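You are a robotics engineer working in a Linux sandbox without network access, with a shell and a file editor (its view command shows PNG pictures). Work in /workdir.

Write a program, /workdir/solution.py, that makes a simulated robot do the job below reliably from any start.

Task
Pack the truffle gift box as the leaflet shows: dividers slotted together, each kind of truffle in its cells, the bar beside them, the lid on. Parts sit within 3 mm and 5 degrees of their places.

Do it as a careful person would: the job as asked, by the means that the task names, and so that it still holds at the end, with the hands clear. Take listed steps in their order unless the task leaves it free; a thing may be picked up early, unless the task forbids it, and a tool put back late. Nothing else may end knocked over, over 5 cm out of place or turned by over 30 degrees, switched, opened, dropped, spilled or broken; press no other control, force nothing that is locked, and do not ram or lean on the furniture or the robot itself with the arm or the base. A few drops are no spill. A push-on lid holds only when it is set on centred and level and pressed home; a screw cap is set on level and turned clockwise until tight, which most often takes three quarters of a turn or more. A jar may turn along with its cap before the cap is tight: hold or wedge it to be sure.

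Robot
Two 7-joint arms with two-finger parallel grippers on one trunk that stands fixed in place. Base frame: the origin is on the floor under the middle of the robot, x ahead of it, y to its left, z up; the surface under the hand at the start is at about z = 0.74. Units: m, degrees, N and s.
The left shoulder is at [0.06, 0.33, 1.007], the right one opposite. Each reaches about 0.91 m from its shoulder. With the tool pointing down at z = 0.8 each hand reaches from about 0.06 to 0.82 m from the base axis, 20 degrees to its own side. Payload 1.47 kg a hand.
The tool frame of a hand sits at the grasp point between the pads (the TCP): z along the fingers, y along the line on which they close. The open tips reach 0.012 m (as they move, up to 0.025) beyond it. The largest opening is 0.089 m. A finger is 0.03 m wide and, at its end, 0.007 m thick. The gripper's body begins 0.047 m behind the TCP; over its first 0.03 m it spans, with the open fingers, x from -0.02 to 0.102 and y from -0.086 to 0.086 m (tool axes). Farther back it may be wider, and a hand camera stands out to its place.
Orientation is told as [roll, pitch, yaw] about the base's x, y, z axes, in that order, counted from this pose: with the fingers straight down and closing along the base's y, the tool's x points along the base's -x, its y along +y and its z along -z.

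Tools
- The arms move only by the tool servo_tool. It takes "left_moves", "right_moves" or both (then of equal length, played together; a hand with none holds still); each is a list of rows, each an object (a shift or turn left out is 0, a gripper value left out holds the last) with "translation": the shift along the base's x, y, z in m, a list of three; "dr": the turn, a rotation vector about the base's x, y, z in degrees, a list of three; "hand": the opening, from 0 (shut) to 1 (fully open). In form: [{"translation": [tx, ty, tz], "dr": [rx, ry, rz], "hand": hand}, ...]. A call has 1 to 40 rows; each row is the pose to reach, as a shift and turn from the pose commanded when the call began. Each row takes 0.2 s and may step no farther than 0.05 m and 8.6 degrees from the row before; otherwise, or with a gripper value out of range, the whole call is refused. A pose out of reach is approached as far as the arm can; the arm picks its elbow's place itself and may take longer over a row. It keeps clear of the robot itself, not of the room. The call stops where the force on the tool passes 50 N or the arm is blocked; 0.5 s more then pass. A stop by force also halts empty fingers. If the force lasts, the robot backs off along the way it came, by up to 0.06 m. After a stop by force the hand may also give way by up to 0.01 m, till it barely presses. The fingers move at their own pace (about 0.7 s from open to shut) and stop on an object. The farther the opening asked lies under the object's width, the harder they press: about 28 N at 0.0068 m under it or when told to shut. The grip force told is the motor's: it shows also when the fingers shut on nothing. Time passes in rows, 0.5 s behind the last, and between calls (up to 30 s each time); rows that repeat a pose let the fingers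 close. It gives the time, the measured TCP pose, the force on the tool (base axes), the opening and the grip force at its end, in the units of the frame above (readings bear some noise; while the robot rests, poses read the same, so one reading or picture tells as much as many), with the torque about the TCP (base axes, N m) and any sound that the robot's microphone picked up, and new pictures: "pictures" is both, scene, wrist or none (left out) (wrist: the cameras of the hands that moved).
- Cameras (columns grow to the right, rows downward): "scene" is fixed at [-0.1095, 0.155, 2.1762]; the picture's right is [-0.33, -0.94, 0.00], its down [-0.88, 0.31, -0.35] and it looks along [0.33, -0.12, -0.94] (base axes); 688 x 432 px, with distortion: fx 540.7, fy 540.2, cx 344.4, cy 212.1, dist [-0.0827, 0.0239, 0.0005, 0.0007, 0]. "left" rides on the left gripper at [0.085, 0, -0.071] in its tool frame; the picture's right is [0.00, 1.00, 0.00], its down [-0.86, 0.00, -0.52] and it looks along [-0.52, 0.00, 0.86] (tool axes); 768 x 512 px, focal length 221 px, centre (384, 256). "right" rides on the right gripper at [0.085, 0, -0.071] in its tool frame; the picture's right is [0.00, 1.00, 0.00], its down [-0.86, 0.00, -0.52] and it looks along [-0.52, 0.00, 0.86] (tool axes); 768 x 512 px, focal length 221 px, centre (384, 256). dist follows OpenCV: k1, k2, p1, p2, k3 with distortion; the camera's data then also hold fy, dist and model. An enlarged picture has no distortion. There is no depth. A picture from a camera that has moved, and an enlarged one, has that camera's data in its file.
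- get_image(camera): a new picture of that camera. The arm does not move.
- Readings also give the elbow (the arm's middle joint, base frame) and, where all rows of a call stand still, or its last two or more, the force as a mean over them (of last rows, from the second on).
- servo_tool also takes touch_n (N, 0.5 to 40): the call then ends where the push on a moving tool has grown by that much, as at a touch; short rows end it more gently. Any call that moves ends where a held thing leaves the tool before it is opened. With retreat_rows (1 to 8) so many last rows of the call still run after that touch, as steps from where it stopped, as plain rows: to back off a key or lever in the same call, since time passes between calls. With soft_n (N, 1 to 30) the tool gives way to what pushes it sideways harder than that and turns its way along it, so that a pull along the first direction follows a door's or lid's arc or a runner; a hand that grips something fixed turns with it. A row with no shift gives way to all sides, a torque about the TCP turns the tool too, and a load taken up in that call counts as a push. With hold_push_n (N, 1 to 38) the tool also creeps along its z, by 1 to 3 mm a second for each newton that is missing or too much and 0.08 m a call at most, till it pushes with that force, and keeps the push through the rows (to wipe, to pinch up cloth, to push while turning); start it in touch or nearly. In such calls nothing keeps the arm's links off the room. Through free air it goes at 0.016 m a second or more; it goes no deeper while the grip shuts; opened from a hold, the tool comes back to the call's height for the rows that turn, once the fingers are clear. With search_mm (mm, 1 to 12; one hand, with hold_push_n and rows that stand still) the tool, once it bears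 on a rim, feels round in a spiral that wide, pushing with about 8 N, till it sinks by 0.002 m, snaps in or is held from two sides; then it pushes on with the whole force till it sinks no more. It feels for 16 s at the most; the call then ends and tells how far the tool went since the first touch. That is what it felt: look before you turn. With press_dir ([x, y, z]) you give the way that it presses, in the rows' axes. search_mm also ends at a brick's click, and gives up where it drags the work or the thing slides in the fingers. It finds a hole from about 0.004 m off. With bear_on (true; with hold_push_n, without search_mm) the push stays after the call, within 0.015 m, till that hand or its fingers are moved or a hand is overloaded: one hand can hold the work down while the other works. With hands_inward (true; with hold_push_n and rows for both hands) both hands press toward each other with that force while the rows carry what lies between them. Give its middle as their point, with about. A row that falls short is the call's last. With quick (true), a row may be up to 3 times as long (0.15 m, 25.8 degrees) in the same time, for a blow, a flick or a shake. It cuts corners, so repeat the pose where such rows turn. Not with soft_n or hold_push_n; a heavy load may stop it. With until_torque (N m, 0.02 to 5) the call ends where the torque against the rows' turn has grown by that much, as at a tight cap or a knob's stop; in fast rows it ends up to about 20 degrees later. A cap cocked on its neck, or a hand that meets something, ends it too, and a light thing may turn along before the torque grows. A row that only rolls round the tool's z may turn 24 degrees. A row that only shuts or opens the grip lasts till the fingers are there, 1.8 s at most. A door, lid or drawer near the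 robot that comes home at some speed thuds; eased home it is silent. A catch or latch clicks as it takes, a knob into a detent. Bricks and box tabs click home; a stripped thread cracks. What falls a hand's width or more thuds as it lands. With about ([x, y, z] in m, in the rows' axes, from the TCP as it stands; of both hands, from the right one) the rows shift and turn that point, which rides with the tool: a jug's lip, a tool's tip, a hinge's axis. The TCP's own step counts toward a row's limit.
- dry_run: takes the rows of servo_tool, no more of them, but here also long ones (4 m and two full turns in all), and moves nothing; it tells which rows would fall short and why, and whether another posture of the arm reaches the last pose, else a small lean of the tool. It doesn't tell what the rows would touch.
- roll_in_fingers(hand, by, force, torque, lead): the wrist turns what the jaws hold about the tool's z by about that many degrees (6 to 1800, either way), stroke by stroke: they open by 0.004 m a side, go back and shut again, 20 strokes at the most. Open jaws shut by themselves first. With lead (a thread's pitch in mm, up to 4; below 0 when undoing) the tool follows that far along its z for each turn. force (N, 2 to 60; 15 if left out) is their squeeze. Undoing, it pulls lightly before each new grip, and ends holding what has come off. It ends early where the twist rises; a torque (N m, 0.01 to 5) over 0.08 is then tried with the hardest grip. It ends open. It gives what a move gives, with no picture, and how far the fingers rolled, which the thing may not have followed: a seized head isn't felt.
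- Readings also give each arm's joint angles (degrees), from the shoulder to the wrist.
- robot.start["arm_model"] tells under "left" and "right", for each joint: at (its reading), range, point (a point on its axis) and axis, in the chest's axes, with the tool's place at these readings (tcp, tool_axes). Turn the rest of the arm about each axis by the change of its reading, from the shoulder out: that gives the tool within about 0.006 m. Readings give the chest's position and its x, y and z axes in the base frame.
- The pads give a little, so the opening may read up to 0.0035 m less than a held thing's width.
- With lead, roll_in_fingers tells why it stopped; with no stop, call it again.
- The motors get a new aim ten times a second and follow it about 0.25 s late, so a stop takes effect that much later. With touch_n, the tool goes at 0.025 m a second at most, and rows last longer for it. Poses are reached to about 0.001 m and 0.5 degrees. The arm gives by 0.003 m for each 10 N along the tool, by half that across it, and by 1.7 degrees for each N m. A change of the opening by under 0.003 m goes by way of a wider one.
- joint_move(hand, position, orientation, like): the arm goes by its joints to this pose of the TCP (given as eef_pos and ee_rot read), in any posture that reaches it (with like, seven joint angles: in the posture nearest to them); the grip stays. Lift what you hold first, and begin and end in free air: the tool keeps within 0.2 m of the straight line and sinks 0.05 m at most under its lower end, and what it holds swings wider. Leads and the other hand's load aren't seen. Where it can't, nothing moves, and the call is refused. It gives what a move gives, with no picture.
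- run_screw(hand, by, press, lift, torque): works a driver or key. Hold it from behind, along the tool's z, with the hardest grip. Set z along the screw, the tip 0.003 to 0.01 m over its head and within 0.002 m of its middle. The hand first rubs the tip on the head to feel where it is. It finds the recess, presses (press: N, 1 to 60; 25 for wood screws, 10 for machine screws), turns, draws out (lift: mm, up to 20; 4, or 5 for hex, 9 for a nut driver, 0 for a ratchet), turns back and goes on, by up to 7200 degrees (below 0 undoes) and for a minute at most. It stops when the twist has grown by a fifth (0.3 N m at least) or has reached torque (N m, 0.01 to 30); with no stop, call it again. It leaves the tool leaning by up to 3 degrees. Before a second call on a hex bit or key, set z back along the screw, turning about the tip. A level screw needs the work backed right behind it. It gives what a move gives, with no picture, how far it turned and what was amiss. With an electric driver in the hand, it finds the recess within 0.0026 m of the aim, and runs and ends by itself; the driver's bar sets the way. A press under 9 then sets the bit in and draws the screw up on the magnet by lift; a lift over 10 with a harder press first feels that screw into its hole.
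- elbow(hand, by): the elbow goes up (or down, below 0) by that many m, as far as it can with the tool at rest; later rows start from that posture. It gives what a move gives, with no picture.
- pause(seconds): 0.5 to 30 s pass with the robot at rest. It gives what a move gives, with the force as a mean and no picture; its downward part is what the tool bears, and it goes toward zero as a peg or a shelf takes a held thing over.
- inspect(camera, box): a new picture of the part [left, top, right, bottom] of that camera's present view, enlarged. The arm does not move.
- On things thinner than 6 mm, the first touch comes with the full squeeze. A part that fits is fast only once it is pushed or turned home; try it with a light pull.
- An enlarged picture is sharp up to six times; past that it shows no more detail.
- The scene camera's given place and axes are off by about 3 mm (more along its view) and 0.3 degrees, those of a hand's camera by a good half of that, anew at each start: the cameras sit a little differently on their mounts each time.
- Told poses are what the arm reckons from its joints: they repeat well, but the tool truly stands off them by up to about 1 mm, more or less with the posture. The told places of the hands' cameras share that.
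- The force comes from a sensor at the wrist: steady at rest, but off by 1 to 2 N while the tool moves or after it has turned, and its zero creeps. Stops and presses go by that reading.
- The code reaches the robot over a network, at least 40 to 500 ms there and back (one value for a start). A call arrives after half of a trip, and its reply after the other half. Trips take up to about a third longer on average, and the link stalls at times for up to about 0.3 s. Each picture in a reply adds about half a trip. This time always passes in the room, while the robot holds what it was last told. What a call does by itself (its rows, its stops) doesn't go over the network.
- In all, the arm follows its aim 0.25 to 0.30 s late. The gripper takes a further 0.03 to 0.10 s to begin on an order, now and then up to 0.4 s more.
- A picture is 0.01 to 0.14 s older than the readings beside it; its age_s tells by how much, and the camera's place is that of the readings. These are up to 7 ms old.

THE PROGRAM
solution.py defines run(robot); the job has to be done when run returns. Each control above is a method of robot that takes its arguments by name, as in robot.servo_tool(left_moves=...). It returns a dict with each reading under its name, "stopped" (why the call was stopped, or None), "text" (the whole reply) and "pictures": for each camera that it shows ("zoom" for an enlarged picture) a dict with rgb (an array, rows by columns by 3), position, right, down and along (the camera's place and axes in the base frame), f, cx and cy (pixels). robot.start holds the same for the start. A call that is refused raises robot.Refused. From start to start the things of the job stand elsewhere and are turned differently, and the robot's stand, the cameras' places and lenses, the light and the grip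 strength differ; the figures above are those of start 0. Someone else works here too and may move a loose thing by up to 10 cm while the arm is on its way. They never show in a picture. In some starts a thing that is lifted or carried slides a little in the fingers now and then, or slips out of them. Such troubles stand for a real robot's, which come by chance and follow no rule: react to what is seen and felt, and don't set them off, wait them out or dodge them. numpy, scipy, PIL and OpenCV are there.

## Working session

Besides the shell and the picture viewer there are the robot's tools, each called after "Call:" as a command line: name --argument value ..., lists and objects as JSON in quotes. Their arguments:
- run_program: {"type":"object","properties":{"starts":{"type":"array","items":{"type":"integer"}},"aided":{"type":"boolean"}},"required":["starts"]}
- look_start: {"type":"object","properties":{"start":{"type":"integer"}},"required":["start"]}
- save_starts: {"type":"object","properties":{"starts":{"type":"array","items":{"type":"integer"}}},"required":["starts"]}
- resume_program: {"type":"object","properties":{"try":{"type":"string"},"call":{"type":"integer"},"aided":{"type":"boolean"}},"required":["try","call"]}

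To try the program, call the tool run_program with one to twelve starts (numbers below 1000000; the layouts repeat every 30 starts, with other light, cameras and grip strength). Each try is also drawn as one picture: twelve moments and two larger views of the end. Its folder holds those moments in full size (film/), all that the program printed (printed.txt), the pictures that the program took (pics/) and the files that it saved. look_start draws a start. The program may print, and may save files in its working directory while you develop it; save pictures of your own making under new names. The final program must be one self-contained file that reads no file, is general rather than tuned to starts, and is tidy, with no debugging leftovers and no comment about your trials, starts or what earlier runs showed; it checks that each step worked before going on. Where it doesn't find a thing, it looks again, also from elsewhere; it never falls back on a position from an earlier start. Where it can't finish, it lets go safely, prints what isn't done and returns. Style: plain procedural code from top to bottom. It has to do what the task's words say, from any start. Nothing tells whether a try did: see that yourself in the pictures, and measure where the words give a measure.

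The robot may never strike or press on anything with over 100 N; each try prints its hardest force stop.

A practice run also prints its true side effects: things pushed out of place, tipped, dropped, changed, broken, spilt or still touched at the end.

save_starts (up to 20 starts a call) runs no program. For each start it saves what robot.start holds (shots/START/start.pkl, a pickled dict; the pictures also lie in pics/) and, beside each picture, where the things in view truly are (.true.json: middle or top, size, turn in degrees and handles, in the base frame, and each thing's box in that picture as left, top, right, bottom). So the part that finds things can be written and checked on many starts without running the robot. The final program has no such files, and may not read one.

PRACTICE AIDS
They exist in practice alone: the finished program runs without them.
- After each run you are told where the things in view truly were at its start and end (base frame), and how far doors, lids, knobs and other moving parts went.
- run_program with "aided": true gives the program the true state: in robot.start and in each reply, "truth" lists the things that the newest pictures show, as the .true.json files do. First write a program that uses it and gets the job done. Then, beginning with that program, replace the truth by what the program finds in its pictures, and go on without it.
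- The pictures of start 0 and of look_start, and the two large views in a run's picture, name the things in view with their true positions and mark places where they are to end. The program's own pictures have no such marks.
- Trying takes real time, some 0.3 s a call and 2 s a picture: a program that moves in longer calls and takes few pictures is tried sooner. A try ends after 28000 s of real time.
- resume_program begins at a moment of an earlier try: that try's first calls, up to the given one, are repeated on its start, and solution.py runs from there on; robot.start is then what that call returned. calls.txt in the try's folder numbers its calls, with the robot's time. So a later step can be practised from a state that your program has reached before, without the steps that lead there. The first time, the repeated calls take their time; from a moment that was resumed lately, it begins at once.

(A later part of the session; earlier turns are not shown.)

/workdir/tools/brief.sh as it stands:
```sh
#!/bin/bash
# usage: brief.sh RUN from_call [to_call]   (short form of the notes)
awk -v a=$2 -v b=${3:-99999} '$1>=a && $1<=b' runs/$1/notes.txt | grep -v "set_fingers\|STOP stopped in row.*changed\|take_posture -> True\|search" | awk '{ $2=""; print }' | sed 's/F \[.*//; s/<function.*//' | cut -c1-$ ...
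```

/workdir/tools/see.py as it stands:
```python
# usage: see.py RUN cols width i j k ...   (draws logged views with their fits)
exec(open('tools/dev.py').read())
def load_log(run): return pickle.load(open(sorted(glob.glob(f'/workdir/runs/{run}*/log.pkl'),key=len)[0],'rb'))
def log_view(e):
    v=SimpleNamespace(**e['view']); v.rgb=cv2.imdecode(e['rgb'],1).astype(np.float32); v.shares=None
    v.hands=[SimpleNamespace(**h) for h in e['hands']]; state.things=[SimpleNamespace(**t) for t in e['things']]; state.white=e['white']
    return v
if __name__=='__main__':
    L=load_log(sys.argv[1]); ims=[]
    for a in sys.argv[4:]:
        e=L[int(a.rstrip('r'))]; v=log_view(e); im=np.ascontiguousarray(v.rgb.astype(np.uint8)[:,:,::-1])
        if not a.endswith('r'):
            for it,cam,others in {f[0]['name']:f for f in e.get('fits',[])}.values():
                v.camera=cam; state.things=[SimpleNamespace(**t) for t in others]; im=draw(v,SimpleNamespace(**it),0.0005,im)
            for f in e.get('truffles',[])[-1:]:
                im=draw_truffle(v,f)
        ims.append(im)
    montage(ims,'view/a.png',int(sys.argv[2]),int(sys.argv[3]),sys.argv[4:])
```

Call:
run_program --starts '[78,80,81,82,83,85,86,88,89,64]' --aided true

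```text
start 78: the program ran to its end; ended at 1080 s after 708 calls; force stops 0; side effects: none; picture: runs/042_start78/film.png
truly, at the start (base frame, m): gift box middle [0.48, 0.129, 0.753], turned -85.0 degrees; short card divider middle [0.599, 0.473, 0.755], turned -91.0 degrees; short card divider middle [0.632, 0.473, 0.755], turned -91.0 degrees; short card divider middle [0.665, 0.472, 0.755], turned -91.0 degrees; short card divider middle [0.698, 0.472, 0.755], turned -91.0 degrees; long card divider middle [0.731, 0.471, 0.755], turned -91.0 degrees; long card divider middle [0.764, 0.471, 0.755], turned -91.0 degrees; cocoa truffle middle [0.327, -0.027, 0.756], turned -12.0 degrees; cocoa truffle middle [0.473, -0.079, 0.762], turned -66.0 degrees; cocoa truffle middle [0.542, -0.054, 0.76], turned 38.0 degrees; coconut truffle middle [0.379, -0.12, 0.762], turned -51.0 degrees; coconut truffle middle [0.462, -0.166, 0.762], turned -89.0 degrees; coconut truffle middle [0.526, -0.165, 0.762], turned -89.0 degrees; pistachio truffle middle [0.352, -0.243, 0.759], turned -70.0 degrees; pistachio truffle middle [0.463, -0.23, 0.762], turned -89.0 degrees; pistachio truffle middle [0.527, -0.229, 0.762], turned -89.0 degrees
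truly, at the end (base frame, m): gift box middle [0.484, 0.127, 0.753], turned -84.0 degrees; short card divider middle [0.478, 0.193, 0.755], turned 6.0 degrees; short card divider middle [0.483, 0.145, 0.755], turned -174.0 degrees; short card divider middle [0.487, 0.096, 0.755], turned -174.0 degrees; short card divider middle [0.492, 0.047, 0.755], turned -174.0 degrees; long card divider middle [0.508, 0.141, 0.755], turned -84.0 degrees; long card divider middle [0.459, 0.137, 0.755], turned -84.0 degrees; cocoa truffle middle [0.436, 0.115, 0.761], turned 21.0 degrees; cocoa truffle middle [0.525, 0.223, 0.761], turned -40.0 degrees; cocoa truffle middle [0.48, 0.169, 0.761], turned 80.0 degrees; coconut truffle middle [0.441, 0.067, 0.761], turned -20.0 degrees; coconut truffle middle [0.529, 0.173, 0.761], turned -61.0 degrees; coconut truffle middle [0.485, 0.12, 0.761], turned -41.0 degrees; pistachio truffle middle [0.426, 0.212, 0.761], turned -129.0 degrees; pistachio truffle middle [0.534, 0.125, 0.761], turned -61.0 degrees; pistachio truffle middle [0.49, 0.071, 0.761], turned -60.0 degrees
The box is packed and closed.

start 80: the program ran to its end; ended at 1041 s after 669 calls; force stops 0; side effects: none; picture: runs/042_start80/film.png
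truly, at the start (base frame, m): gift box middle [0.529, 0.105, 0.753], turned -90.0 degrees; short card divider middle [0.642, 0.44, 0.755], turned -106.0 degrees; short card divider middle [0.674, 0.431, 0.755], turned -106.0 degrees; short card divider middle [0.706, 0.422, 0.755], turned -106.0 degrees; short card divider middle [0.737, 0.413, 0.755], turned -106.0 degrees; long card divider middle [0.769, 0.404, 0.755], turned -106.0 degrees; long card divider middle [0.801, 0.395, 0.755], turned -106.0 degrees; cocoa truffle middle [0.378, -0.134, 0.756], turned 2.0 degrees; cocoa truffle middle [0.49, -0.138, 0.762], turned 129.0 degrees; cocoa truffle middle [0.57, -0.108, 0.762], turned 129.0 degrees; coconut truffle middle [0.371, -0.218, 0.756], turned -156.0 degrees; coconut truffle middle [0.511, -0.201, 0.762], turned -88.0 degrees; coconut truffle middle [0.569, -0.169, 0.762], turned 158.0 degrees; pistachio truffle middle [0.449, -0.267, 0.762], turned -88.0 degrees; pistachio truffle middle [0.513, -0.265, 0.762], turned -88.0 degrees; pistachio truffle middle [0.577, -0.263, 0.762], turned -88.0 degrees
truly, at the end (base frame, m): gift box middle [0.532, 0.104, 0.753], turned -90.0 degrees; short card divider middle [0.533, 0.171, 0.755], turned -1.0 degrees; short card divider middle [0.533, 0.122, 0.755], turned 179.0 degrees; short card divider middle [0.532, 0.073, 0.755], turned 180.0 degrees; short card divider middle [0.532, 0.024, 0.755], turned 179.0 degrees; long card divider middle [0.557, 0.115, 0.755], turned -91.0 degrees; long card divider middle [0.508, 0.116, 0.755], turned -91.0 degrees; cocoa truffle middle [0.483, 0.098, 0.761], turned 32.0 degrees; cocoa truffle middle [0.583, 0.196, 0.761], turned 164.0 degrees; cocoa truffle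 middle [0.533, 0.147, 0.761], turned 172.0 degrees; coconut truffle middle [0.482, 0.048, 0.761], turned -128.0 degrees; coconut truffle middle [0.582, 0.146, 0.761], turned -58.0 degrees; coconut truffle middle [0.533, 0.097, 0.761], turned -159.0 degrees; pistachio truffle middle [0.532, 0.049, 0.761], turned -57.0 degrees; pistachio truffle middle [0.582, 0.097, 0.761], turned -57.0 degrees; pistachio truffle middle [0.483, 0.195, 0.761], turned -147.0 degrees
The box is packed and closed.

start 81: the program ran to its end; ended at 1206 s after 711 calls; force stops 0; side effects: gb coconut0 on the floor; picture: runs/042_start81/film.png
truly, at the start (base frame, m): gift box middle [0.554, 0.043, 0.753], turned -82.0 degrees; short card divider middle [0.691, 0.337, 0.755], turned -75.0 degrees; short card divider middle [0.723, 0.346, 0.755], turned -75.0 degrees; short card divider middle [0.755, 0.354, 0.755], turned -75.0 degrees; short card divider middle [0.786, 0.363, 0.755], turned -75.0 degrees; long card divider middle [0.819, 0.371, 0.755], turned -75.0 degrees; long card divider middle [0.85, 0.379, 0.755], turned -75.0 degrees; cocoa truffle middle [0.48, -0.151, 0.762], turned 48.0 degrees; cocoa truffle middle [0.554, -0.188, 0.762], turned 105.0 degrees; cocoa truffle middle [0.605, -0.175, 0.762], turned -90.0 degrees; coconut truffle middle [0.444, -0.235, 0.762], turned 92.0 degrees; coconut truffle middle [0.541, -0.239, 0.762], turned -90.0 degrees; coconut truffle middle [0.654, -0.244, 0.759], turned 10.0 degrees; pistachio truffle middle [0.469, -0.324, 0.762], turned 96.0 degrees; pistachio truffle middle [0.524, -0.352, 0.762], turned -46.0 degrees; pistachio truffle middle [0.606, -0.303, 0.762], turned -90.0 degrees
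truly, at the end (base frame, m): gift box middle [0.558, 0.04, 0.753], turned -82.0 degrees; short card divider middle [0.55, 0.106, 0.755], turned -172.0 degrees; short card divider middle [0.556, 0.058, 0.755], turned -172.0 degrees; short card divider middle [0.563, 0.009, 0.755], turned -172.0 degrees; short card divider middle [0.569, -0.04, 0.755], turned -172.0 degrees; long card divider middle [0.581, 0.056, 0.755], turned -82.0 degrees; long card divider middle [0.532, 0.049, 0.755], turned -82.0 degrees; cocoa truffle middle [0.511, 0.026, 0.761], turned 83.0 degrees; cocoa truffle middle [0.594, 0.137, 0.761], turned 45.0 degrees; cocoa truffle middle [0.553, 0.081, 0.761], turned -126.0 degrees; coconut truffle middle [0.255, -0.198, 0.016], turned 163.0 degrees; coconut truffle middle [0.601, 0.088, 0.761], turned -64.0 degrees; coconut truffle middle [0.56, 0.033, 0.761], turned 41.0 degrees; pistachio truffle middle [0.512, -0.271, 0.762], turned 92.0 degrees; pistachio truffle middle [0.524, -0.351, 0.762], turned -46.0 degrees; pistachio truffle middle [0.606, -0.303, 0.762], turned -90.0 degrees
Stopped: no coconut truffle can be picked up. Not done: the truffles, the bar, the lid

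start 82: the program ran to its end; ended at 1269 s after 740 calls; force stops 0; side effects: none; picture: runs/042_start82/film.png
truly, at the start (base frame, m): gift box middle [0.553, 0.037, 0.753], turned -99.0 degrees; short card divider middle [0.683, 0.37, 0.755], turned -88.0 degrees; short card divider middle [0.716, 0.371, 0.755], turned -88.0 degrees; short card divider middle [0.749, 0.372, 0.755], turned -88.0 degrees; short card divider middle [0.782, 0.374, 0.755], turned -88.0 degrees; long card divider middle [0.815, 0.374, 0.755], turned -88.0 degrees; long card divider middle [0.848, 0.376, 0.755], turned -88.0 degrees; cocoa truffle middle [0.474, -0.14, 0.759], turned 151.0 degrees; cocoa truffle middle [0.555, -0.189, 0.762], turned -90.0 degrees; cocoa truffle middle [0.686, -0.195, 0.756], turned -93.0 degrees; coconut truffle middle [0.491, -0.253, 0.762], turned -90.0 degrees; coconut truffle middle [0.555, -0.253, 0.762], turned -90.0 degrees; coconut truffle middle [0.619, -0.253, 0.762], turned -90.0 degrees; pistachio truffle middle [0.443, -0.309, 0.759], turned 45.0 degrees; pistachio truffle middle [0.555, -0.317, 0.762], turned -90.0 degrees; pistachio truffle middle [0.678, -0.338, 0.756], turned -76.0 degrees
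truly, at the end (base frame, m): gift box middle [0.556, 0.037, 0.753], turned -99.0 degrees; short card divider middle [0.566, 0.103, 0.755], turned 171.0 degrees; short card divider middle [0.558, 0.055, 0.755], turned 171.0 degrees; short card divider middle [0.551, 0.006, 0.755], turned 171.0 degrees; short card divider middle [0.544, -0.042, 0.755], turned 171.0 degrees; long card divider middle [0.582, 0.046, 0.755], turned -99.0 degrees; long card divider middle [0.534, 0.053, 0.755], turned -99.0 degrees; cocoa truffle middle [0.564, 0.079, 0.761], turned 157.0 degrees; cocoa truffle middle [0.619, 0.12, 0.761], turned -78.0 degrees; cocoa truffle middle [0.507, 0.038, 0.761], turned -159.0 degrees; coconut truffle middle [0.499, -0.01, 0.761], turned -86.0 degrees; coconut truffle middle [0.555, 0.03, 0.761], turned -87.0 degrees; coconut truffle middle [0.611, 0.071, 0.761], turned -87.0 degrees; pistachio truffle middle [0.549, -0.017, 0.761], turned 36.0 degrees; pistachio truffle middle [0.603, 0.022, 0.761], turned -87.0 degrees; pistachio truffle middle [0.522, 0.135, 0.761], turned -13.0 degrees
The box is packed and closed.

start 83: the program ran to its end; ended at 1062 s after 725 calls; force stops 0; side effects: none; picture: runs/042_start83/film.png
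truly, at the start (base frame, m): gift box middle [0.398, 0.123, 0.753], turned -87.0 degrees; short card divider middle [0.495, 0.47, 0.755], turned -88.0 degrees; short card divider middle [0.528, 0.472, 0.755], turned -88.0 degrees; short card divider middle [0.561, 0.473, 0.755], turned -88.0 degrees; short card divider middle [0.594, 0.474, 0.755], turned -88.0 degrees; long card divider middle [0.627, 0.475, 0.755], turned -88.0 degrees; long card divider middle [0.66, 0.477, 0.755], turned -88.0 degrees; cocoa truffle middle [0.35, -0.078, 0.762], turned -91.0 degrees; cocoa truffle middle [0.414, -0.063, 0.762], turned 113.0 degrees; cocoa truffle middle [0.496, -0.068, 0.762], turned 65.0 degrees; coconut truffle middle [0.278, -0.078, 0.756], turned 106.0 degrees; coconut truffle middle [0.412, -0.143, 0.762], turned -91.0 degrees; coconut truffle middle [0.535, -0.164, 0.756], turned 123.0 degrees; pistachio truffle middle [0.355, -0.244, 0.762], turned -90.0 degrees; pistachio truffle middle [0.411, -0.207, 0.762], turned -91.0 degrees; pistachio truffle middle [0.49, -0.237, 0.762], turned -18.0 degrees
truly, at the end (base frame, m): gift box middle [0.402, 0.121, 0.753], turned -86.0 degrees; short card divider middle [0.398, 0.188, 0.755], turned -176.0 degrees; short card divider middle [0.401, 0.139, 0.755], turned -176.0 degrees; short card divider middle [0.404, 0.09, 0.755], turned -176.0 degrees; short card divider middle [0.407, 0.041, 0.755], turned -176.0 degrees; long card divider middle [0.426, 0.135, 0.755], turned -87.0 degrees; long card divider middle [0.377, 0.131, 0.755], turned -86.0 degrees; cocoa truffle middle [0.445, 0.215, 0.761], turned -71.0 degrees; cocoa truffle middle [0.4, 0.162, 0.761], turned 130.0 degrees; cocoa truffle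 middle [0.354, 0.11, 0.761], turned 95.0 degrees; coconut truffle middle [0.357, 0.062, 0.761], turned -161.0 degrees; coconut truffle middle [0.448, 0.166, 0.761], turned -72.0 degrees; coconut truffle middle [0.403, 0.114, 0.761], turned -164.0 degrees; pistachio truffle middle [0.406, 0.065, 0.761], turned -71.0 degrees; pistachio truffle middle [0.452, 0.116, 0.761], turned -72.0 degrees; pistachio truffle middle [0.348, 0.209, 0.761], turned -6.0 degrees
The box is packed and closed.

start 85: the program ran to its end; ended at 1408 s after 760 calls; force stops 0; side effects: none; picture: runs/042_start85/film.png
truly, at the start (base frame, m): gift box middle [0.422, 0.025, 0.753], turned 104.0 degrees; short card divider middle [0.491, 0.376, 0.755], turned -99.0 degrees; short card divider middle [0.523, 0.371, 0.755], turned -99.0 degrees; short card divider middle [0.556, 0.366, 0.755], turned -99.0 degrees; short card divider middle [0.589, 0.36, 0.755], turned -99.0 degrees; long card divider middle [0.621, 0.354, 0.755], turned -99.0 degrees; long card divider middle [0.654, 0.349, 0.755], turned -99.0 degrees; cocoa truffle middle [0.275, -0.12, 0.756], turned 138.0 degrees; cocoa truffle middle [0.371, -0.18, 0.762], turned -113.0 degrees; cocoa truffle middle [0.469, -0.189, 0.762], turned -90.0 degrees; coconut truffle middle [0.283, -0.228, 0.756], turned 93.0 degrees; coconut truffle middle [0.368, -0.251, 0.762], turned -66.0 degrees; coconut truffle middle [0.517, -0.249, 0.759], turned 140.0 degrees; pistachio truffle middle [0.277, -0.313, 0.756], turned -100.0 degrees; pistachio truffle middle [0.405, -0.317, 0.762], turned -90.0 degrees; pistachio truffle middle [0.455, -0.269, 0.762], turned -162.0 degrees
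truly, at the end (base frame, m): gift box middle [0.424, 0.022, 0.753], turned 104.0 degrees; short card divider middle [0.441, -0.043, 0.755], turned -166.0 degrees; short card divider middle [0.429, 0.004, 0.755], turned -166.0 degrees; short card divider middle [0.416, 0.052, 0.755], turned -166.0 degrees; short card divider middle [0.404, 0.099, 0.755], turned -166.0 degrees; long card divider middle [0.403, 0.003, 0.755], turned 105.0 degrees; long card divider middle [0.451, 0.015, 0.755], turned 105.0 degrees; cocoa truffle middle [0.47, 0.039, 0.761], turned -100.0 degrees; cocoa truffle middle [0.4, -0.08, 0.761], turned 5.0 degrees; cocoa truffle middle [0.435, -0.02, 0.761], turned -60.0 degrees; coconut truffle middle [0.423, 0.027, 0.761], turned 90.0 degrees; coconut truffle middle [0.387, -0.032, 0.761], turned -32.0 degrees; coconut truffle middle [0.457, 0.087, 0.761], turned 174.0 degrees; pistachio truffle middle [0.494, -0.054, 0.761], turned -119.0 degrees; pistachio truffle middle [0.376, 0.015, 0.761], turned -60.0 degrees; pistachio truffle middle [0.411, 0.075, 0.761], turned -132.0 degrees
The lid slipped out of the fingers.
The box is packed and closed.

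start 86: the program ran to its end; ended at 1023 s after 732 calls; force stops 0; side effects: none; picture: runs/042_start86/film.png
truly, at the start (base frame, m): gift box middle [0.476, 0.082, 0.753], turned -86.0 degrees; short card divider middle [0.567, 0.448, 0.755], turned -107.0 degrees; short card divider middle [0.599, 0.438, 0.755], turned -107.0 degrees; short card divider middle [0.63, 0.428, 0.755], turned -107.0 degrees; short card divider middle [0.662, 0.419, 0.755], turned -107.0 degrees; long card divider middle [0.693, 0.408, 0.755], turned -107.0 degrees; long card divider middle [0.725, 0.398, 0.755], turned -107.0 degrees; cocoa truffle middle [0.41, -0.127, 0.762], turned -93.0 degrees; cocoa truffle middle [0.469, -0.122, 0.762], turned 57.0 degrees; cocoa truffle middle [0.536, -0.114, 0.762], turned 10.0 degrees; coconut truffle middle [0.328, -0.175, 0.756], turned -83.0 degrees; coconut truffle middle [0.466, -0.209, 0.762], turned 89.0 degrees; coconut truffle middle [0.535, -0.197, 0.762], turned -93.0 degrees; pistachio truffle middle [0.324, -0.232, 0.756], turned -135.0 degrees; pistachio truffle middle [0.457, -0.264, 0.762], turned 164.0 degrees; pistachio truffle middle [0.548, -0.257, 0.762], turned -89.0 degrees
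truly, at the end (base frame, m): gift box middle [0.485, 0.078, 0.753], turned -86.0 degrees; short card divider middle [0.481, 0.144, 0.755], turned -176.0 degrees; short card divider middle [0.484, 0.095, 0.755], turned -176.0 degrees; short card divider middle [0.488, 0.046, 0.755], turned -176.0 degrees; short card divider middle [0.491, -0.002, 0.755], turned -176.0 degrees; long card divider middle [0.509, 0.092, 0.755], turned -86.0 degrees; long card divider middle [0.46, 0.088, 0.755], turned -86.0 degrees; cocoa truffle middle [0.482, 0.12, 0.761], turned -76.0 degrees; cocoa truffle middle [0.526, 0.172, 0.761], turned 73.0 degrees; cocoa truffle middle [0.437, 0.068, 0.761], turned 22.0 degrees; coconut truffle middle [0.441, 0.019, 0.761], turned -70.0 degrees; coconut truffle middle [0.53, 0.123, 0.761], turned 105.0 degrees; coconut truffle middle [0.486, 0.071, 0.761], turned -76.0 degrees; pistachio truffle middle [0.43, 0.165, 0.761], turned -42.0 degrees; pistachio truffle middle [0.534, 0.075, 0.761], turned 177.0 degrees; pistachio truffle middle [0.489, 0.024, 0.761], turned -70.0 degrees
The box is packed and closed.

start 88: the program ran to its end; ended at 1268 s after 761 calls; force stops 0; side effects: none; picture: runs/042_start88/film.png
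truly, at the start (base frame, m): gift box middle [0.452, 0.053, 0.753], turned -99.0 degrees; short card divider middle [0.578, 0.392, 0.755], turned -80.0 degrees; short card divider middle [0.61, 0.398, 0.755], turned -80.0 degrees; short card divider middle [0.643, 0.404, 0.755], turned -80.0 degrees; short card divider middle [0.675, 0.409, 0.755], turned -80.0 degrees; long card divider middle [0.708, 0.414, 0.755], turned -80.0 degrees; long card divider middle [0.74, 0.42, 0.755], turned -80.0 degrees; cocoa truffle middle [0.356, -0.121, 0.762], turned -88.0 degrees; cocoa truffle middle [0.447, -0.147, 0.762], turned -89.0 degrees; cocoa truffle middle [0.544, -0.15, 0.762], turned -143.0 degrees; coconut truffle middle [0.339, -0.219, 0.76], turned 7.0 degrees; coconut truffle middle [0.449, -0.211, 0.762], turned -89.0 degrees; coconut truffle middle [0.513, -0.21, 0.762], turned -89.0 degrees; pistachio truffle middle [0.386, -0.276, 0.762], turned -89.0 degrees; pistachio truffle middle [0.44, -0.322, 0.762], turned -75.0 degrees; pistachio truffle middle [0.524, -0.274, 0.762], turned 126.0 degrees
truly, at the end (base frame, m): gift box middle [0.455, 0.052, 0.753], turned -99.0 degrees; short card divider middle [0.466, 0.117, 0.755], turned 171.0 degrees; short card divider middle [0.458, 0.069, 0.755], turned 171.0 degrees; short card divider middle [0.451, 0.02, 0.755], turned 171.0 degrees; short card divider middle [0.443, -0.028, 0.755], turned 171.0 degrees; long card divider middle [0.482, 0.059, 0.755], turned -99.0 degrees; long card divider middle [0.434, 0.067, 0.755], turned -99.0 degrees; cocoa truffle middle [0.461, 0.093, 0.761], turned -85.0 degrees; cocoa truffle middle [0.517, 0.134, 0.761], turned -84.0 degrees; cocoa truffle middle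 [0.405, 0.054, 0.761], turned -143.0 degrees; coconut truffle middle [0.455, 0.046, 0.761], turned 22.0 degrees; coconut truffle middle [0.51, 0.086, 0.761], turned -84.0 degrees; coconut truffle middle [0.398, 0.004, 0.761], turned -55.0 degrees; pistachio truffle middle [0.504, 0.037, 0.761], turned -74.0 degrees; pistachio truffle middle [0.446, -0.004, 0.761], turned -59.0 degrees; pistachio truffle middle [0.421, 0.15, 0.761], turned -87.0 degrees
The box is packed and closed.

start 89: the program ran to its end; ended at 1120 s after 668 calls; force stops 0; side effects: none; picture: runs/042_start89/film.png
truly, at the start (base frame, m): gift box middle [0.443, 0.083, 0.753], turned -109.0 degrees; short card divider middle [0.593, 0.391, 0.755], turned -83.0 degrees; short card divider middle [0.626, 0.395, 0.755], turned -83.0 degrees; short card divider middle [0.659, 0.399, 0.755], turned -83.0 degrees; short card divider middle [0.691, 0.403, 0.755], turned -83.0 degrees; long card divider middle [0.724, 0.406, 0.755], turned -83.0 degrees; long card divider middle [0.757, 0.41, 0.755], turned -83.0 degrees; cocoa truffle middle [0.348, -0.109, 0.762], turned -99.0 degrees; cocoa truffle middle [0.449, -0.078, 0.756], turned -53.0 degrees; cocoa truffle middle [0.508, -0.119, 0.762], turned -63.0 degrees; coconut truffle middle [0.328, -0.197, 0.759], turned -114.0 degrees; coconut truffle middle [0.44, -0.2, 0.762], turned -91.0 degrees; coconut truffle middle [0.504, -0.201, 0.762], turned -91.0 degrees; pistachio truffle middle [0.389, -0.23, 0.762], turned -166.0 degrees; pistachio truffle middle [0.439, -0.264, 0.762], turned -91.0 degrees; pistachio truffle middle [0.6, -0.262, 0.756], turned 122.0 degrees
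truly, at the end (base frame, m): gift box middle [0.445, 0.083, 0.753], turned -108.0 degrees; short card divider middle [0.466, 0.146, 0.755], turned -18.0 degrees; short card divider middle [0.451, 0.099, 0.755], turned 162.0 degrees; short card divider middle [0.436, 0.053, 0.755], turned 162.0 degrees; short card divider middle [0.421, 0.006, 0.755], turned 162.0 degrees; long card divider middle [0.472, 0.087, 0.755], turned -108.0 degrees; long card divider middle [0.426, 0.102, 0.755], turned -108.0 degrees; cocoa truffle middle [0.458, 0.123, 0.761], turned -96.0 degrees; cocoa truffle middle [0.396, 0.091, 0.761], turned -99.0 degrees; cocoa truffle middle [0.519, 0.154, 0.761], turned -63.0 degrees; coconut truffle middle [0.381, 0.045, 0.761], turned -123.0 degrees; coconut truffle middle [0.505, 0.108, 0.761], turned -93.0 degrees; coconut truffle middle [0.443, 0.076, 0.761], turned -92.0 degrees; pistachio truffle middle [0.428, 0.029, 0.761], turned -165.0 degrees; pistachio truffle middle [0.489, 0.061, 0.761], turned -92.0 degrees; pistachio truffle middle [0.427, 0.186, 0.761], turned -63.0 degrees
The box is packed and closed.

start 64: the program ran to its end; ended at 1189 s after 734 calls; force stops 0; side effects: none; picture: runs/042_start64/film.png
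truly, at the start (base frame, m): gift box middle [0.431, 0.003, 0.753], turned -86.0 degrees; short card divider middle [0.544, 0.358, 0.755], turned -81.0 degrees; short card divider middle [0.577, 0.363, 0.755], turned -81.0 degrees; short card divider middle [0.61, 0.368, 0.755], turned -81.0 degrees; short card divider middle [0.642, 0.373, 0.755], turned -81.0 degrees; long card divider middle [0.675, 0.377, 0.755], turned -81.0 degrees; long card divider middle [0.708, 0.382, 0.755], turned -81.0 degrees; cocoa truffle middle [0.336, -0.194, 0.762], turned -125.0 degrees; cocoa truffle middle [0.434, -0.168, 0.762], turned 90.0 degrees; cocoa truffle middle [0.484, -0.183, 0.762], turned -92.0 degrees; coconut truffle middle [0.282, -0.278, 0.756], turned 129.0 degrees; coconut truffle middle [0.418, -0.245, 0.762], turned -92.0 degrees; coconut truffle middle [0.48, -0.235, 0.762], turned 36.0 degrees; pistachio truffle middle [0.295, -0.341, 0.756], turned -80.0 degrees; pistachio truffle middle [0.416, -0.309, 0.762], turned -92.0 degrees; pistachio truffle middle [0.484, -0.351, 0.762], turned -136.0 degrees
truly, at the end (base frame, m): gift box middle [0.434, -0.003, 0.753], turned -86.0 degrees; short card divider middle [0.43, 0.063, 0.755], turned -176.0 degrees; short card divider middle [0.433, 0.014, 0.755], turned -176.0 degrees; short card divider middle [0.436, -0.035, 0.755], turned -176.0 degrees; short card divider middle [0.439, -0.084, 0.755], turned -176.0 degrees; long card divider middle [0.458, 0.01, 0.755], turned -86.0 degrees; long card divider middle [0.409, 0.007, 0.755], turned -86.0 degrees; cocoa truffle middle [0.385, -0.014, 0.761], turned -111.0 degrees; cocoa truffle middle [0.431, 0.038, 0.761], turned 109.0 degrees; cocoa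 truffle middle [0.477, 0.091, 0.761], turned -73.0 degrees; coconut truffle middle [0.435, -0.01, 0.761], turned 140.0 degrees; coconut truffle middle [0.48, 0.041, 0.761], turned -73.0 degrees; coconut truffle middle [0.389, -0.063, 0.761], turned 50.0 degrees; pistachio truffle middle [0.38, 0.084, 0.761], turned 12.0 degrees; pistachio truffle middle [0.484, -0.007, 0.761], turned -72.0 degrees; pistachio truffle middle [0.437, -0.059, 0.761], turned -127.0 degrees
The divider slipped out of the fingers.
The box is packed and closed.
```

```bash
cd /workdir; python3 tools/leaf.py 042; python3 tools/offsets.py 042 | head -10; grep "!!" runs/042_start81/notes.txt | cut -c1-130 | head -12; c=$(grep "DROPPED truffle" runs/042_start81/notes.txt | tail -1 | awk '{print $1}'); tools/brief.sh 042_start81 $((c-14)) $((c+30)) | head -40
```

```text
042_start64 still 790 [(7, [292.0, 102.0], [-41.1, 14.6])]
042_start78 still 597 [(13, [263.0, 131.0], [26.0, -15.8]), (7, [277.0, 176.0], [-35.0, 26.3]), (6, [240.0, 144.0], [53.7, -32.3])]
042_start80 still 818 []
042_start81 still 1461 [(8, [189.0, 225.0], [2.1, 0.3]), (7, [340.0, 299.0], [-3.2, -21.3])]
042_start82 still 1202 []
042_start83 still 679 []
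042_start85 still 696 [(18, [298.0, 109.0], [-1.0, -0.0]), (7, [60.0, 244.0], [-31.5, 14.2])]
042_start86 still 788 []
042_start88 still 1032 [(15, [235.0, 168.0], [26.4, -21.9])]
042_start89 still 943 []
042_start64  dividers 1.0 truffles [1.2 1.1 1.  1.  1.  0.7 0.6 0.4 0.4] [] []
042_start78  dividers 1.1 truffles [1.2 1.1 0.8 0.7 0.6 0.5 0.4 0.3 0.2] [] []
042_start80  dividers 1.4 truffles [1.9 1.2 1.1 1.1 1.1 0.8 0.8 0.7 0.6] [] []
042_start81  dividers 0.9 truffles [809.  338.  290.3 261.    1.1   1.    0.8   0.8   0.1] [] []
042_start82  dividers 0.9 truffles [1.9 1.8 1.1 1.1 1.  0.9 0.8 0.4 0.1] [] []
042_start83  dividers 1.0 truffles [1.2 1.1 1.1 0.6 0.6 0.5 0.5 0.4 0.4] [] [3]
042_start85  dividers 1.2 truffles [2.2 1.9 1.8 1.7 1.6 1.6 1.4 1.  0.6] [] []
042_start86  dividers 1.0 truffles [1.9 1.6 1.  1.  0.7 0.6 0.5 0.4 0.1] [] []
042_start88  dividers 1.8 truffles [1.7 1.4 1.4 0.7 0.7 0.6 0.6 0.3 0.1] [] []
042_start89  dividers 0.9 truffles [1.6 0.8 0.7 0.6 0.5 0.4 0.4 0.4 0.1] [] []
 126  215.3 !!   SHORT left (-1.6 -0.8 -4.5 | -0.2 -0.1 -0.3) ["left joints allow a turn about the tool's z of: [70.0, -340.0]"]
 128  218.9 !!   SHORT left (0.3 0.4 4.8 | 0.1 0.2 -0.3) ["left joints allow a turn about the tool's z of: [70.0, -340.0]"]
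 245  435.3 !!   STOP stopped in row 13 (right hand): the held thing left the tool
 246  440.5 !! DROPPED truffle (580.2 -53.8 799.1 | 0.0 0.5 42.8)
 246  440.5 !! > seek_missing truffle
 268  479.2 !! > stand_up right truffle
 290  514.9 !!   STOP stopped in row 7 (right hand): the held thing left the tool;
 291  519.1 !!   SHORT right (2.2 6.2 -0.6 | 0.0 0.2 0.5) ["right joints allow a turn about the tool's z of: [180.0, -210.0]"]
 291  519.1 !! DROPPED truffle (488.6 -116.7 798.3 | 0.0 0.1 4.7)
 291  519.1 !! > seek_missing truffle
 313  556.9 !! > stand_up right truffle
 452  797.0 !!   STOP stopped in row 5 (right hand): the held thing left the tool;
440  truffle [101, 102] coconut 0.65 [ 443.9 -235. 764.3] [-3.1 1. 4.3] tilt 3
442  approach -> (0.0 0.0 25.9 | 176.7 -34.1 0.0)
443  truffle [103] coconut 0.55 [ 444. -235.7 764.2] [ 0.1 -0.7 -0.1] tilt 8
443  truffle [103, 101, 102] coconut 0.59 [ 443.8 -235.2 764.3] [-0. -0.2 -0.1] tilt 3
445  lower -> 0.0005 
449  lower -> 0.0004 
452  !! STOP stopped in row 5 (right hand): the held thing left the tool;
453  !! DROPPED truffle (443.6 -235.0 776.7 | -0.0 -0.1 0.0)
453  !! > seek_missing truffle
462  fit box [106] 0.86 (-0.0 0.2 -0.4 | 0.0 -0.0 0.0)
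462  truffle [106] cocoa 0.12 [511.8 26.7 762.5] [-46.9 -6.6 0.1] tilt 34
462  look_into right (1, 2) None
468  truffle [107, 108] coconut 0.66 [ 653.4 -244.4 761. ] [-0.6 0.6 1. ] tilt 15
470  approach -> (0.0 0.0 25.9 | 176.7 -34.1 0.0)
471  truffle [109] coconut 0.51 [ 653. -244.8 761. ] [-0.4 -0.4 -0.1] tilt 14
471  truffle [109, 107, 108] coconut 0.60 [ 653.4 -244.6 760.9] [-0. -0.2 -0.1] tilt 17
473  lower -> -0.0004 
477  lower -> 0.0002 
480  > set_in_cell right (1,2)
483  fit box [110] 0.87 (1.0 -0.3 -0.1 | 0.2 -0.2 0.0)
```

```bash
cd /workdir && ls && wc -l parts/* && cat parts/54_truffles.py
```

```text
__pycache__
build.sh
drv
parts
parts_v21
parts_v23
parts_v24
parts_v25
parts_v26
parts_v27
parts_v28
pics
runs
shots
solution.py
start0
tools
view
   86 parts/10_base.py
  135 parts/15_parts.py
  139 parts/20_motion.py
  117 parts/25_routes.py
  149 parts/30_vision.py
  105 parts/32_edges.py
  101 parts/34_truffles.py
   81 parts/36_fallen.py
  114 parts/40_looking.py
  176 parts/45_handling.py
  157 parts/47_mending.py
   79 parts/50_job.py
   61 parts/52_dividers.py
  285 parts/54_truffles.py
  143 parts/56_bar_lid.py
   34 parts/60_run.py
 1962 total


# ---------------------------------------------------------------- picking truffles

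TRUFFLE_OPENING, CELL_OPENING = 0.040, 0.0355
TRUFFLE_SIDES = ([-0.08, -0.04, 0.15], [0.01, 0.08, 0.15])
ANY_TILT, UPRIGHT = 3.0, 0.01
TIPPING, LYING = 50, 75
ON_TABLE_OR_TRAY = TABLE + np.array([0.0163, 0.0224])
CELLS = [(row, PATTERN[row].index(kind)) for kind in KINDS for row in range(3)]


def cell_frame(row, column):
    return shift(COLUMNS[column], ROWS[row], FLOOR - CUP_FOOT[1])


def cell_place(cell):
    return (state.box.frame @ cell_frame(*cell))[:3, 3]


def over_box(place):
    return (abs(apply(inv(state.box.frame), place)[:2]) < [0.123, 0.081]).all()


def make_truffle(place, kind=None, confirmed=True):
    return thing('truffle', shift(*place), TRUFFLE, kind=kind, confirmed=confirmed, doubted=False, misses=0)


def stands(truffle):
    return tilt_of(truffle.frame[:3, 2]) < TIPPING


def seek_truffles(views):
    """Adds the likeliest spots in these views until twelve truffles are accounted for."""
    known = [item.frame[:3, 3] for item in named('truffle')] + [cell_place(cell) for cell in state.packed]
    spots = truffle_spots(views, known + state.false_spots)
    if spots:
        heap = np.median(known or [place for _, place, _ in spots[:8]], 0)
        spots.sort(key=lambda spot: -spot[0] * np.exp(-(norm(spot[1] - heap) / 0.45) ** 2))
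        state.things += [make_truffle(place, kind, confirmed=False) for _, place, kind in spots[:12 - len(known)]]


def seek_missing(truffle):
    """Forgets a truffle that is not where it was thought to be, and looks round that place."""
    forget(truffle)
    hand = call_hand(truffle.frame[:3, 3], 'right')
    around = np.append(truffle.frame[:2, 3], TABLE) + CUBE * [0.13, 0.13, 0]
    seek_truffles([look_from(hand, around, side) for side in WIDE_SIDES])


def update_truffle(truffle, views, spread):
    """Fits the truffle to the views; True if there is one."""
    score, frame, kind = fit_truffle(views, truffle.frame[:3, 3], spread)
    if score < 0.1 or not 0.011 < frame[2, 3] - TABLE < 0.075 or not on_table(frame[:3, 3]):
        return False
    truffle.frame = frame if tilt_of(frame[:3, 2]) > TIPPING else shift(*frame[:3, 3])
    truffle.kind, truffle.confirmed = kind, True
    return True


def truffle_grips(truffle):
    """Grips on the ball: by the finger tips along its axis, or else such that it can be stood up.

    The corners of the pads, pointing down, reach into a cell along its diagonal.
    """
    tip, to_truffle, grips = tip_depth(0.031), pose(truffle.frame[:3, :3].T), []
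    for yaw in heading(state.box.frame[:3, 0]) + np.arange(0, 360, 15):
        if stands(truffle):
            grips.append((0, tool_at((0, 0, tip + 0.0015), yaw)))
        for pitch, high in itertools.product(range(-45, 46, 15), (-0.002, 0.0015)):
            asides = [0.008 * np.sin(np.radians(pitch))] + [0.0125 * np.sign(pitch)] * (abs(pitch) >= 30)
            for aside in asides:
                grip = to_truffle @ tool_at((0, 0, 0), yaw, pitch) @ shift(aside, 0, -tip - high)
                cost = 800 + 8 * tilt_of(-grip[:3, 2]) + 600 * grip[2, 1] ** 2 + 30000 * high
                grips.append((cost + 300 * (abs(aside) > 0.01), grip))
    return grips


def close_on_truffle(hand, truffle, goal):
    """Holds the truffle lightly, further down if the fingers meet it above its widest part; True if it is held."""
    opening = width(hand)
    move(hand, backed(goal, 0.018))
    for deeper, least_width in ((0, 0.03), (0.0012, 0.0295), (0.0024, 0.025)):
        if lower(hand, backed(goal, -deeper), 4) > 0.003:
            break
        set_fingers(hand, 0.028)
        if reading(hand, 'grip_force') < 8:
            set_fingers(hand, 0.024)
        if width(hand) > least_width and reading(hand, 'grip_force') > 5:
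            take_hold(hand, truffle)
            move(hand, raised(state.aim[hand], 0.025), step=0.008)
            return True
        set_fingers(hand, opening)
    move(hand, backed(goal, 0.04))
    return False


def pick_truffle(hand, truffle, views):
    """Takes a truffle that was measured in these views; False if it has moved or is not held."""
    place = truffle.frame[:3, 3]
    cell = min(CELLS, key=lambda cell: norm(cell_place(cell) - place))
    in_cell = norm(cell_place(cell) - place) < 0.012
    grip = approach(hand, truffle, truffle_grips(truffle), CELL_OPENING if in_cell else TRUFFLE_OPENING, 0.04)
    if grip is None:
        if in_cell:
            centre_in_cell(hand, truffle, cell)
        return False
    last = snap(hand, extent_of(truffle, 0.012))
    score, frame, _ = fit_truffle([last], place, [0.003, 0.0002, ANY_TILT])
    aside = norm(np.cross(frame[:3, 3] - place, unit(place - last.camera[:3, 3])))
    truffle.doubted = (score < 0.05 or aside > (0.009 if in_cell else 0.004)) and not truffle.doubted
    if truffle.doubted:
        return False
    _, frame, _ = fit_truffle([last] + views, place, [0.002, 0.002, ANY_TILT])
    truffle.frame = pose(truffle.frame[:3, :3], place if in_cell else frame[:3, 3])
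    if stands(truffle) and min(abs(frame[2, 3] - ON_TABLE_OR_TRAY)) < 0.0014 and not over_box(place):
        state.flat_spots.append(frame[:3, 3])
    return close_on_truffle(hand, truffle, truffle.frame @ grip)


def stand_up(hand, truffle):
    """Puts the held truffle down as upright as the hand can lean, where another has stood."""
    grip, options = inv(truffle.grip), []
    spots = [(0, spot) for spot in state.flat_spots] + [(600, truffle.taken_at)] * (not over_box(truffle.taken_at))
    for (cost, spot), yaw, lean in itertools.product(spots, range(0, 360, 30), range(0, 51, 10)):
        plain = tool_at((0, 0, 0), yaw)[:3, :3] @ truffle.grip[:3, :3]
        tilt = lean_to(plain[:, 2])
        if lean < tilt_of(plain[:, 2]) + 10:
            axes = Rotation.from_rotvec(-unit(tilt) * min(norm(tilt), np.radians(lean))).as_matrix() @ plain
            frame = pose(axes, spot + UP * (CUP_FOOT[1] - (SKIN @ axes[2]).min()))
            if all(norm((item.frame[:3, 3] - spot)[:2]) > 0.045 for item in named('truffle') if item is not truffle):
                left = tilt_of(axes[:, 2])
                askew = 20 * left if left < 35 else 1000 + 6 * max(0, left - LYING) + 4 * lean
                options.append((cost + askew + 1500 * norm(spot[:2] - [0.48, -0.25]), frame @ grip))
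    goal = approach(hand, thing('spot', np.eye(4), []), options, TRUFFLE_OPENING, 0.03, TABLE + 0.005)
    if goal is None:
        raise Stuck('there is no room to stand a truffle up')
    move(hand, raised(goal, 0.01), step=0.006)
    lower(hand, goal, 2.5, beyond=0.003)
    let_go(hand, TRUFFLE_OPENING)
    move(hand, backed(state.aim[hand], 0.04), step=0.008)
    truffle.frame = shift(*truffle.frame[:3, 3])


def next_truffle(kind):
    """The loose truffle to deal with: one astray in the box, the most upright of this kind, or a doubtful one."""
    loose = ([item for item in named('truffle') if over_box(item.frame[:3, 3])]
             or [item for item in named('truffle') if item.kind == kind]
             or [item for item in named('truffle') if not item.confirmed])
    return min(loose, key=lambda item: tilt_of(item.frame[:3, 2]) + 100 * item.misses) if loose else None


def fetch_truffle(kind):
    """Picks up a truffle of this kind, upright in the fingers; returns the hand that holds it."""
    asides = itertools.cycle((-0.04, 0.04, 0))
    for _ in range(24):
        truffle = next_truffle(kind)
        if truffle is None:
            state.things = [item for item in state.things if item.name != 'truffle']
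            seek_truffles(survey(next(asides)))
            state.false_spots = []
            continue
        hand = call_hand(truffle.frame[:3, 3], 'right')
        views = [look_from(hand, extent_of(truffle, 0.014), side, TRUFFLE_OPENING) for side in TRUFFLE_SIDES]
        if not update_truffle(truffle, views, [0.005, 0.004, ANY_TILT]) or truffle.misses > 3:
            state.false_spots += [truffle.frame[:3, 3]] * (not truffle.confirmed or truffle.misses > 3)
            seek_missing(truffle)
            continue
        wanted = truffle.kind == kind and (state.flat_spots or truffle is next_truffle(kind))
        if not (wanted or over_box(truffle.frame[:3, 3])):
            continue
        if not pick_truffle(hand, truffle, views):
            truffle.misses += not truffle.doubted
        elif wanted and tilt_of(-truffle.grip[:3, 2]) < 7:
            return hand
        else:
            stand_up(hand, truffle)
    raise Stuck(f'no {KINDS[kind]} truffle can be picked up')


# ---------------------------------------------------------------- filling the cells

def hover_at_cell(hand, seats, grip, opening):
    """Goes over the first of these sets of seats that the hand reaches, and measures the box; returns the goal."""
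    for _ in range(4):
        cleared = ([clear_of_box(hand, seat, grip, CELL_OPENING) for seat in choice] for choice in seats)
        seat = next((seat for seat in (seat_for(hand, choice, grip) for choice in cleared) if seat is not None), None)
        if seat is None or not travel(hand, raised(state.box.frame @ seat @ grip, 0.038), opening,
                                      then=[state.box.frame @ seat @ grip]):
            raise Stuck('there is no way to a cell')
        before = state.box.frame
        if box_views(hand, extent_of(state.box)) and difference(before, state.box.frame)[0] < 0.005:
            return state.box.frame @ seat @ grip
    raise Stuck('the box cannot be measured')


def set_in_cell(hand, cell):
    """Lowers the held truffle as far as the fingers can open there and lets it go; for a far cell the hand leans."""
    grip, foot = inv(state.held[hand].grip), shift(z=CUP_FOOT[1])
    outward = turn('z', bearing(hand, cell_place(cell)) - heading(state.box.frame[:3, 0]))
    seats = [[raised(cell_frame(*cell), 0.0005) @ foot @ outward @ turn('y', -lean) @ inv(outward) @ inv(foot)
              @ turn('z', yaw - yaw_and_lean(grip)[0]) for yaw in range(0, 360, 90)] for lean in range(0, 25, 4)]
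    goal = hover_at_cell(hand, seats, grip, None)
    move(hand, raised(goal, 0.026))
    lower(hand, goal, 4)
    let_go(hand, CELL_OPENING)
    move(hand, raised(goal, 0.03))


def centre_in_cell(hand, truffle, cell):
    """Shuts the fingers lightly over the middle of the cell, along it and across, which slides the truffle there."""
    offset = apply(inv(state.box.frame @ cell_frame(*cell)), truffle.frame[:3, 3])
    truffle.frame = pose(truffle.frame[:3, :3], cell_place(cell))
    for yaw, off in zip((90, 0), abs(offset)):
        if off > 0.0008:
            opening = min(0.045, CELL_OPENING + 2 * off)
            seats = [[cell_frame(*cell) @ turn('z', yaw + askew + flip) for flip in (0, 180)]
                     for askew in (0, 15, -15, 30, -30)]
            goal = hover_at_cell(hand, seats, tool_at((0, 0, tip_depth(CELL_OPENING)), 0), opening)
            move(hand, raised(goal, 0.018))
            if lower(hand, goal, 3) < 0.002:
                set_fingers(hand, set_fingers(hand, 0.026) + 0.0035)
            move(hand, raised(goal, 0.03))


def look_into(hand, cell):
    """Looks into a cell from above; returns the truffle in it, or None."""
    view = view_from_above(hand, apply(cell_frame(*cell), CUBE * [0.055, 0.055, 0.017]), 0.14)
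    middle = cell_place(cell)
    due = [item for item in named('truffle') if norm((item.frame[:3, 3] - middle)[:2]) < 0.024]
    found = make_truffle(middle)
    if not update_truffle(found, [view], [0.004, 0.0003, ANY_TILT]) or norm(found.frame[:3, 3] - middle) > 0.024:
        for item in due:
            seek_missing(item)
        return None
    for item in due:
        forget(item)
    state.things.append(found)
    if stands(found):
        update_truffle(found, [view], [0.002, 0.0003, UPRIGHT])
    return found


def fill_cell(cell):
    """Sees to it that the right truffle stands in the middle of this cell; True if it did so already."""
    kind, limit = PATTERN[cell[0]][cell[1]], 0.0015
    blocks = moved_blocks(cell_frame(*cell), [block(13, 13, (-17, 14), HIDDEN)])
    if cell in state.packed:
        state.packed.remove(cell)
        state.box.blocks.remove(blocks[0])
        state.things.append(make_truffle(cell_place(cell), kind))
        limit = 0.002
    for attempt in range(10):
        hand = call_hand(cell_place(cell), 'right')
        truffle = look_into(hand, cell)
        offset = norm((truffle.frame[:3, 3] - cell_place(cell))[:2]) if truffle else np.inf
        if offset > 0.01 or truffle.kind != kind or not stands(truffle):
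            try:
                set_in_cell(fetch_truffle(kind), cell)
            except Dropped as dropped:
                seek_missing(dropped.args[0])
        elif offset > limit:
            centre_in_cell(hand, truffle, cell)
            limit = min(0.0023, limit + 0.0002)
        else:
            forget(truffle)
            state.box.blocks += blocks
            state.packed.append(cell)
            return attempt == 0
    raise Stuck(f'a cell cannot be filled with its {KINDS[kind]} truffle')


def pack_truffles():
    """Fills the cells kind by kind, and goes over them until all are found right."""
    for _ in range(4):
        if all([fill_cell(cell) for cell in CELLS]):
            state.box.checked_at = state.box.frame
            return
    raise Stuck('the truffles do not stay in their cells')


def box_was_moved():
    """Whether the box has been moved since the truffles were last found right."""
    distance, angle = difference(state.box.frame, state.box.checked_at)
    return distance > 0.007 or angle > 3
```

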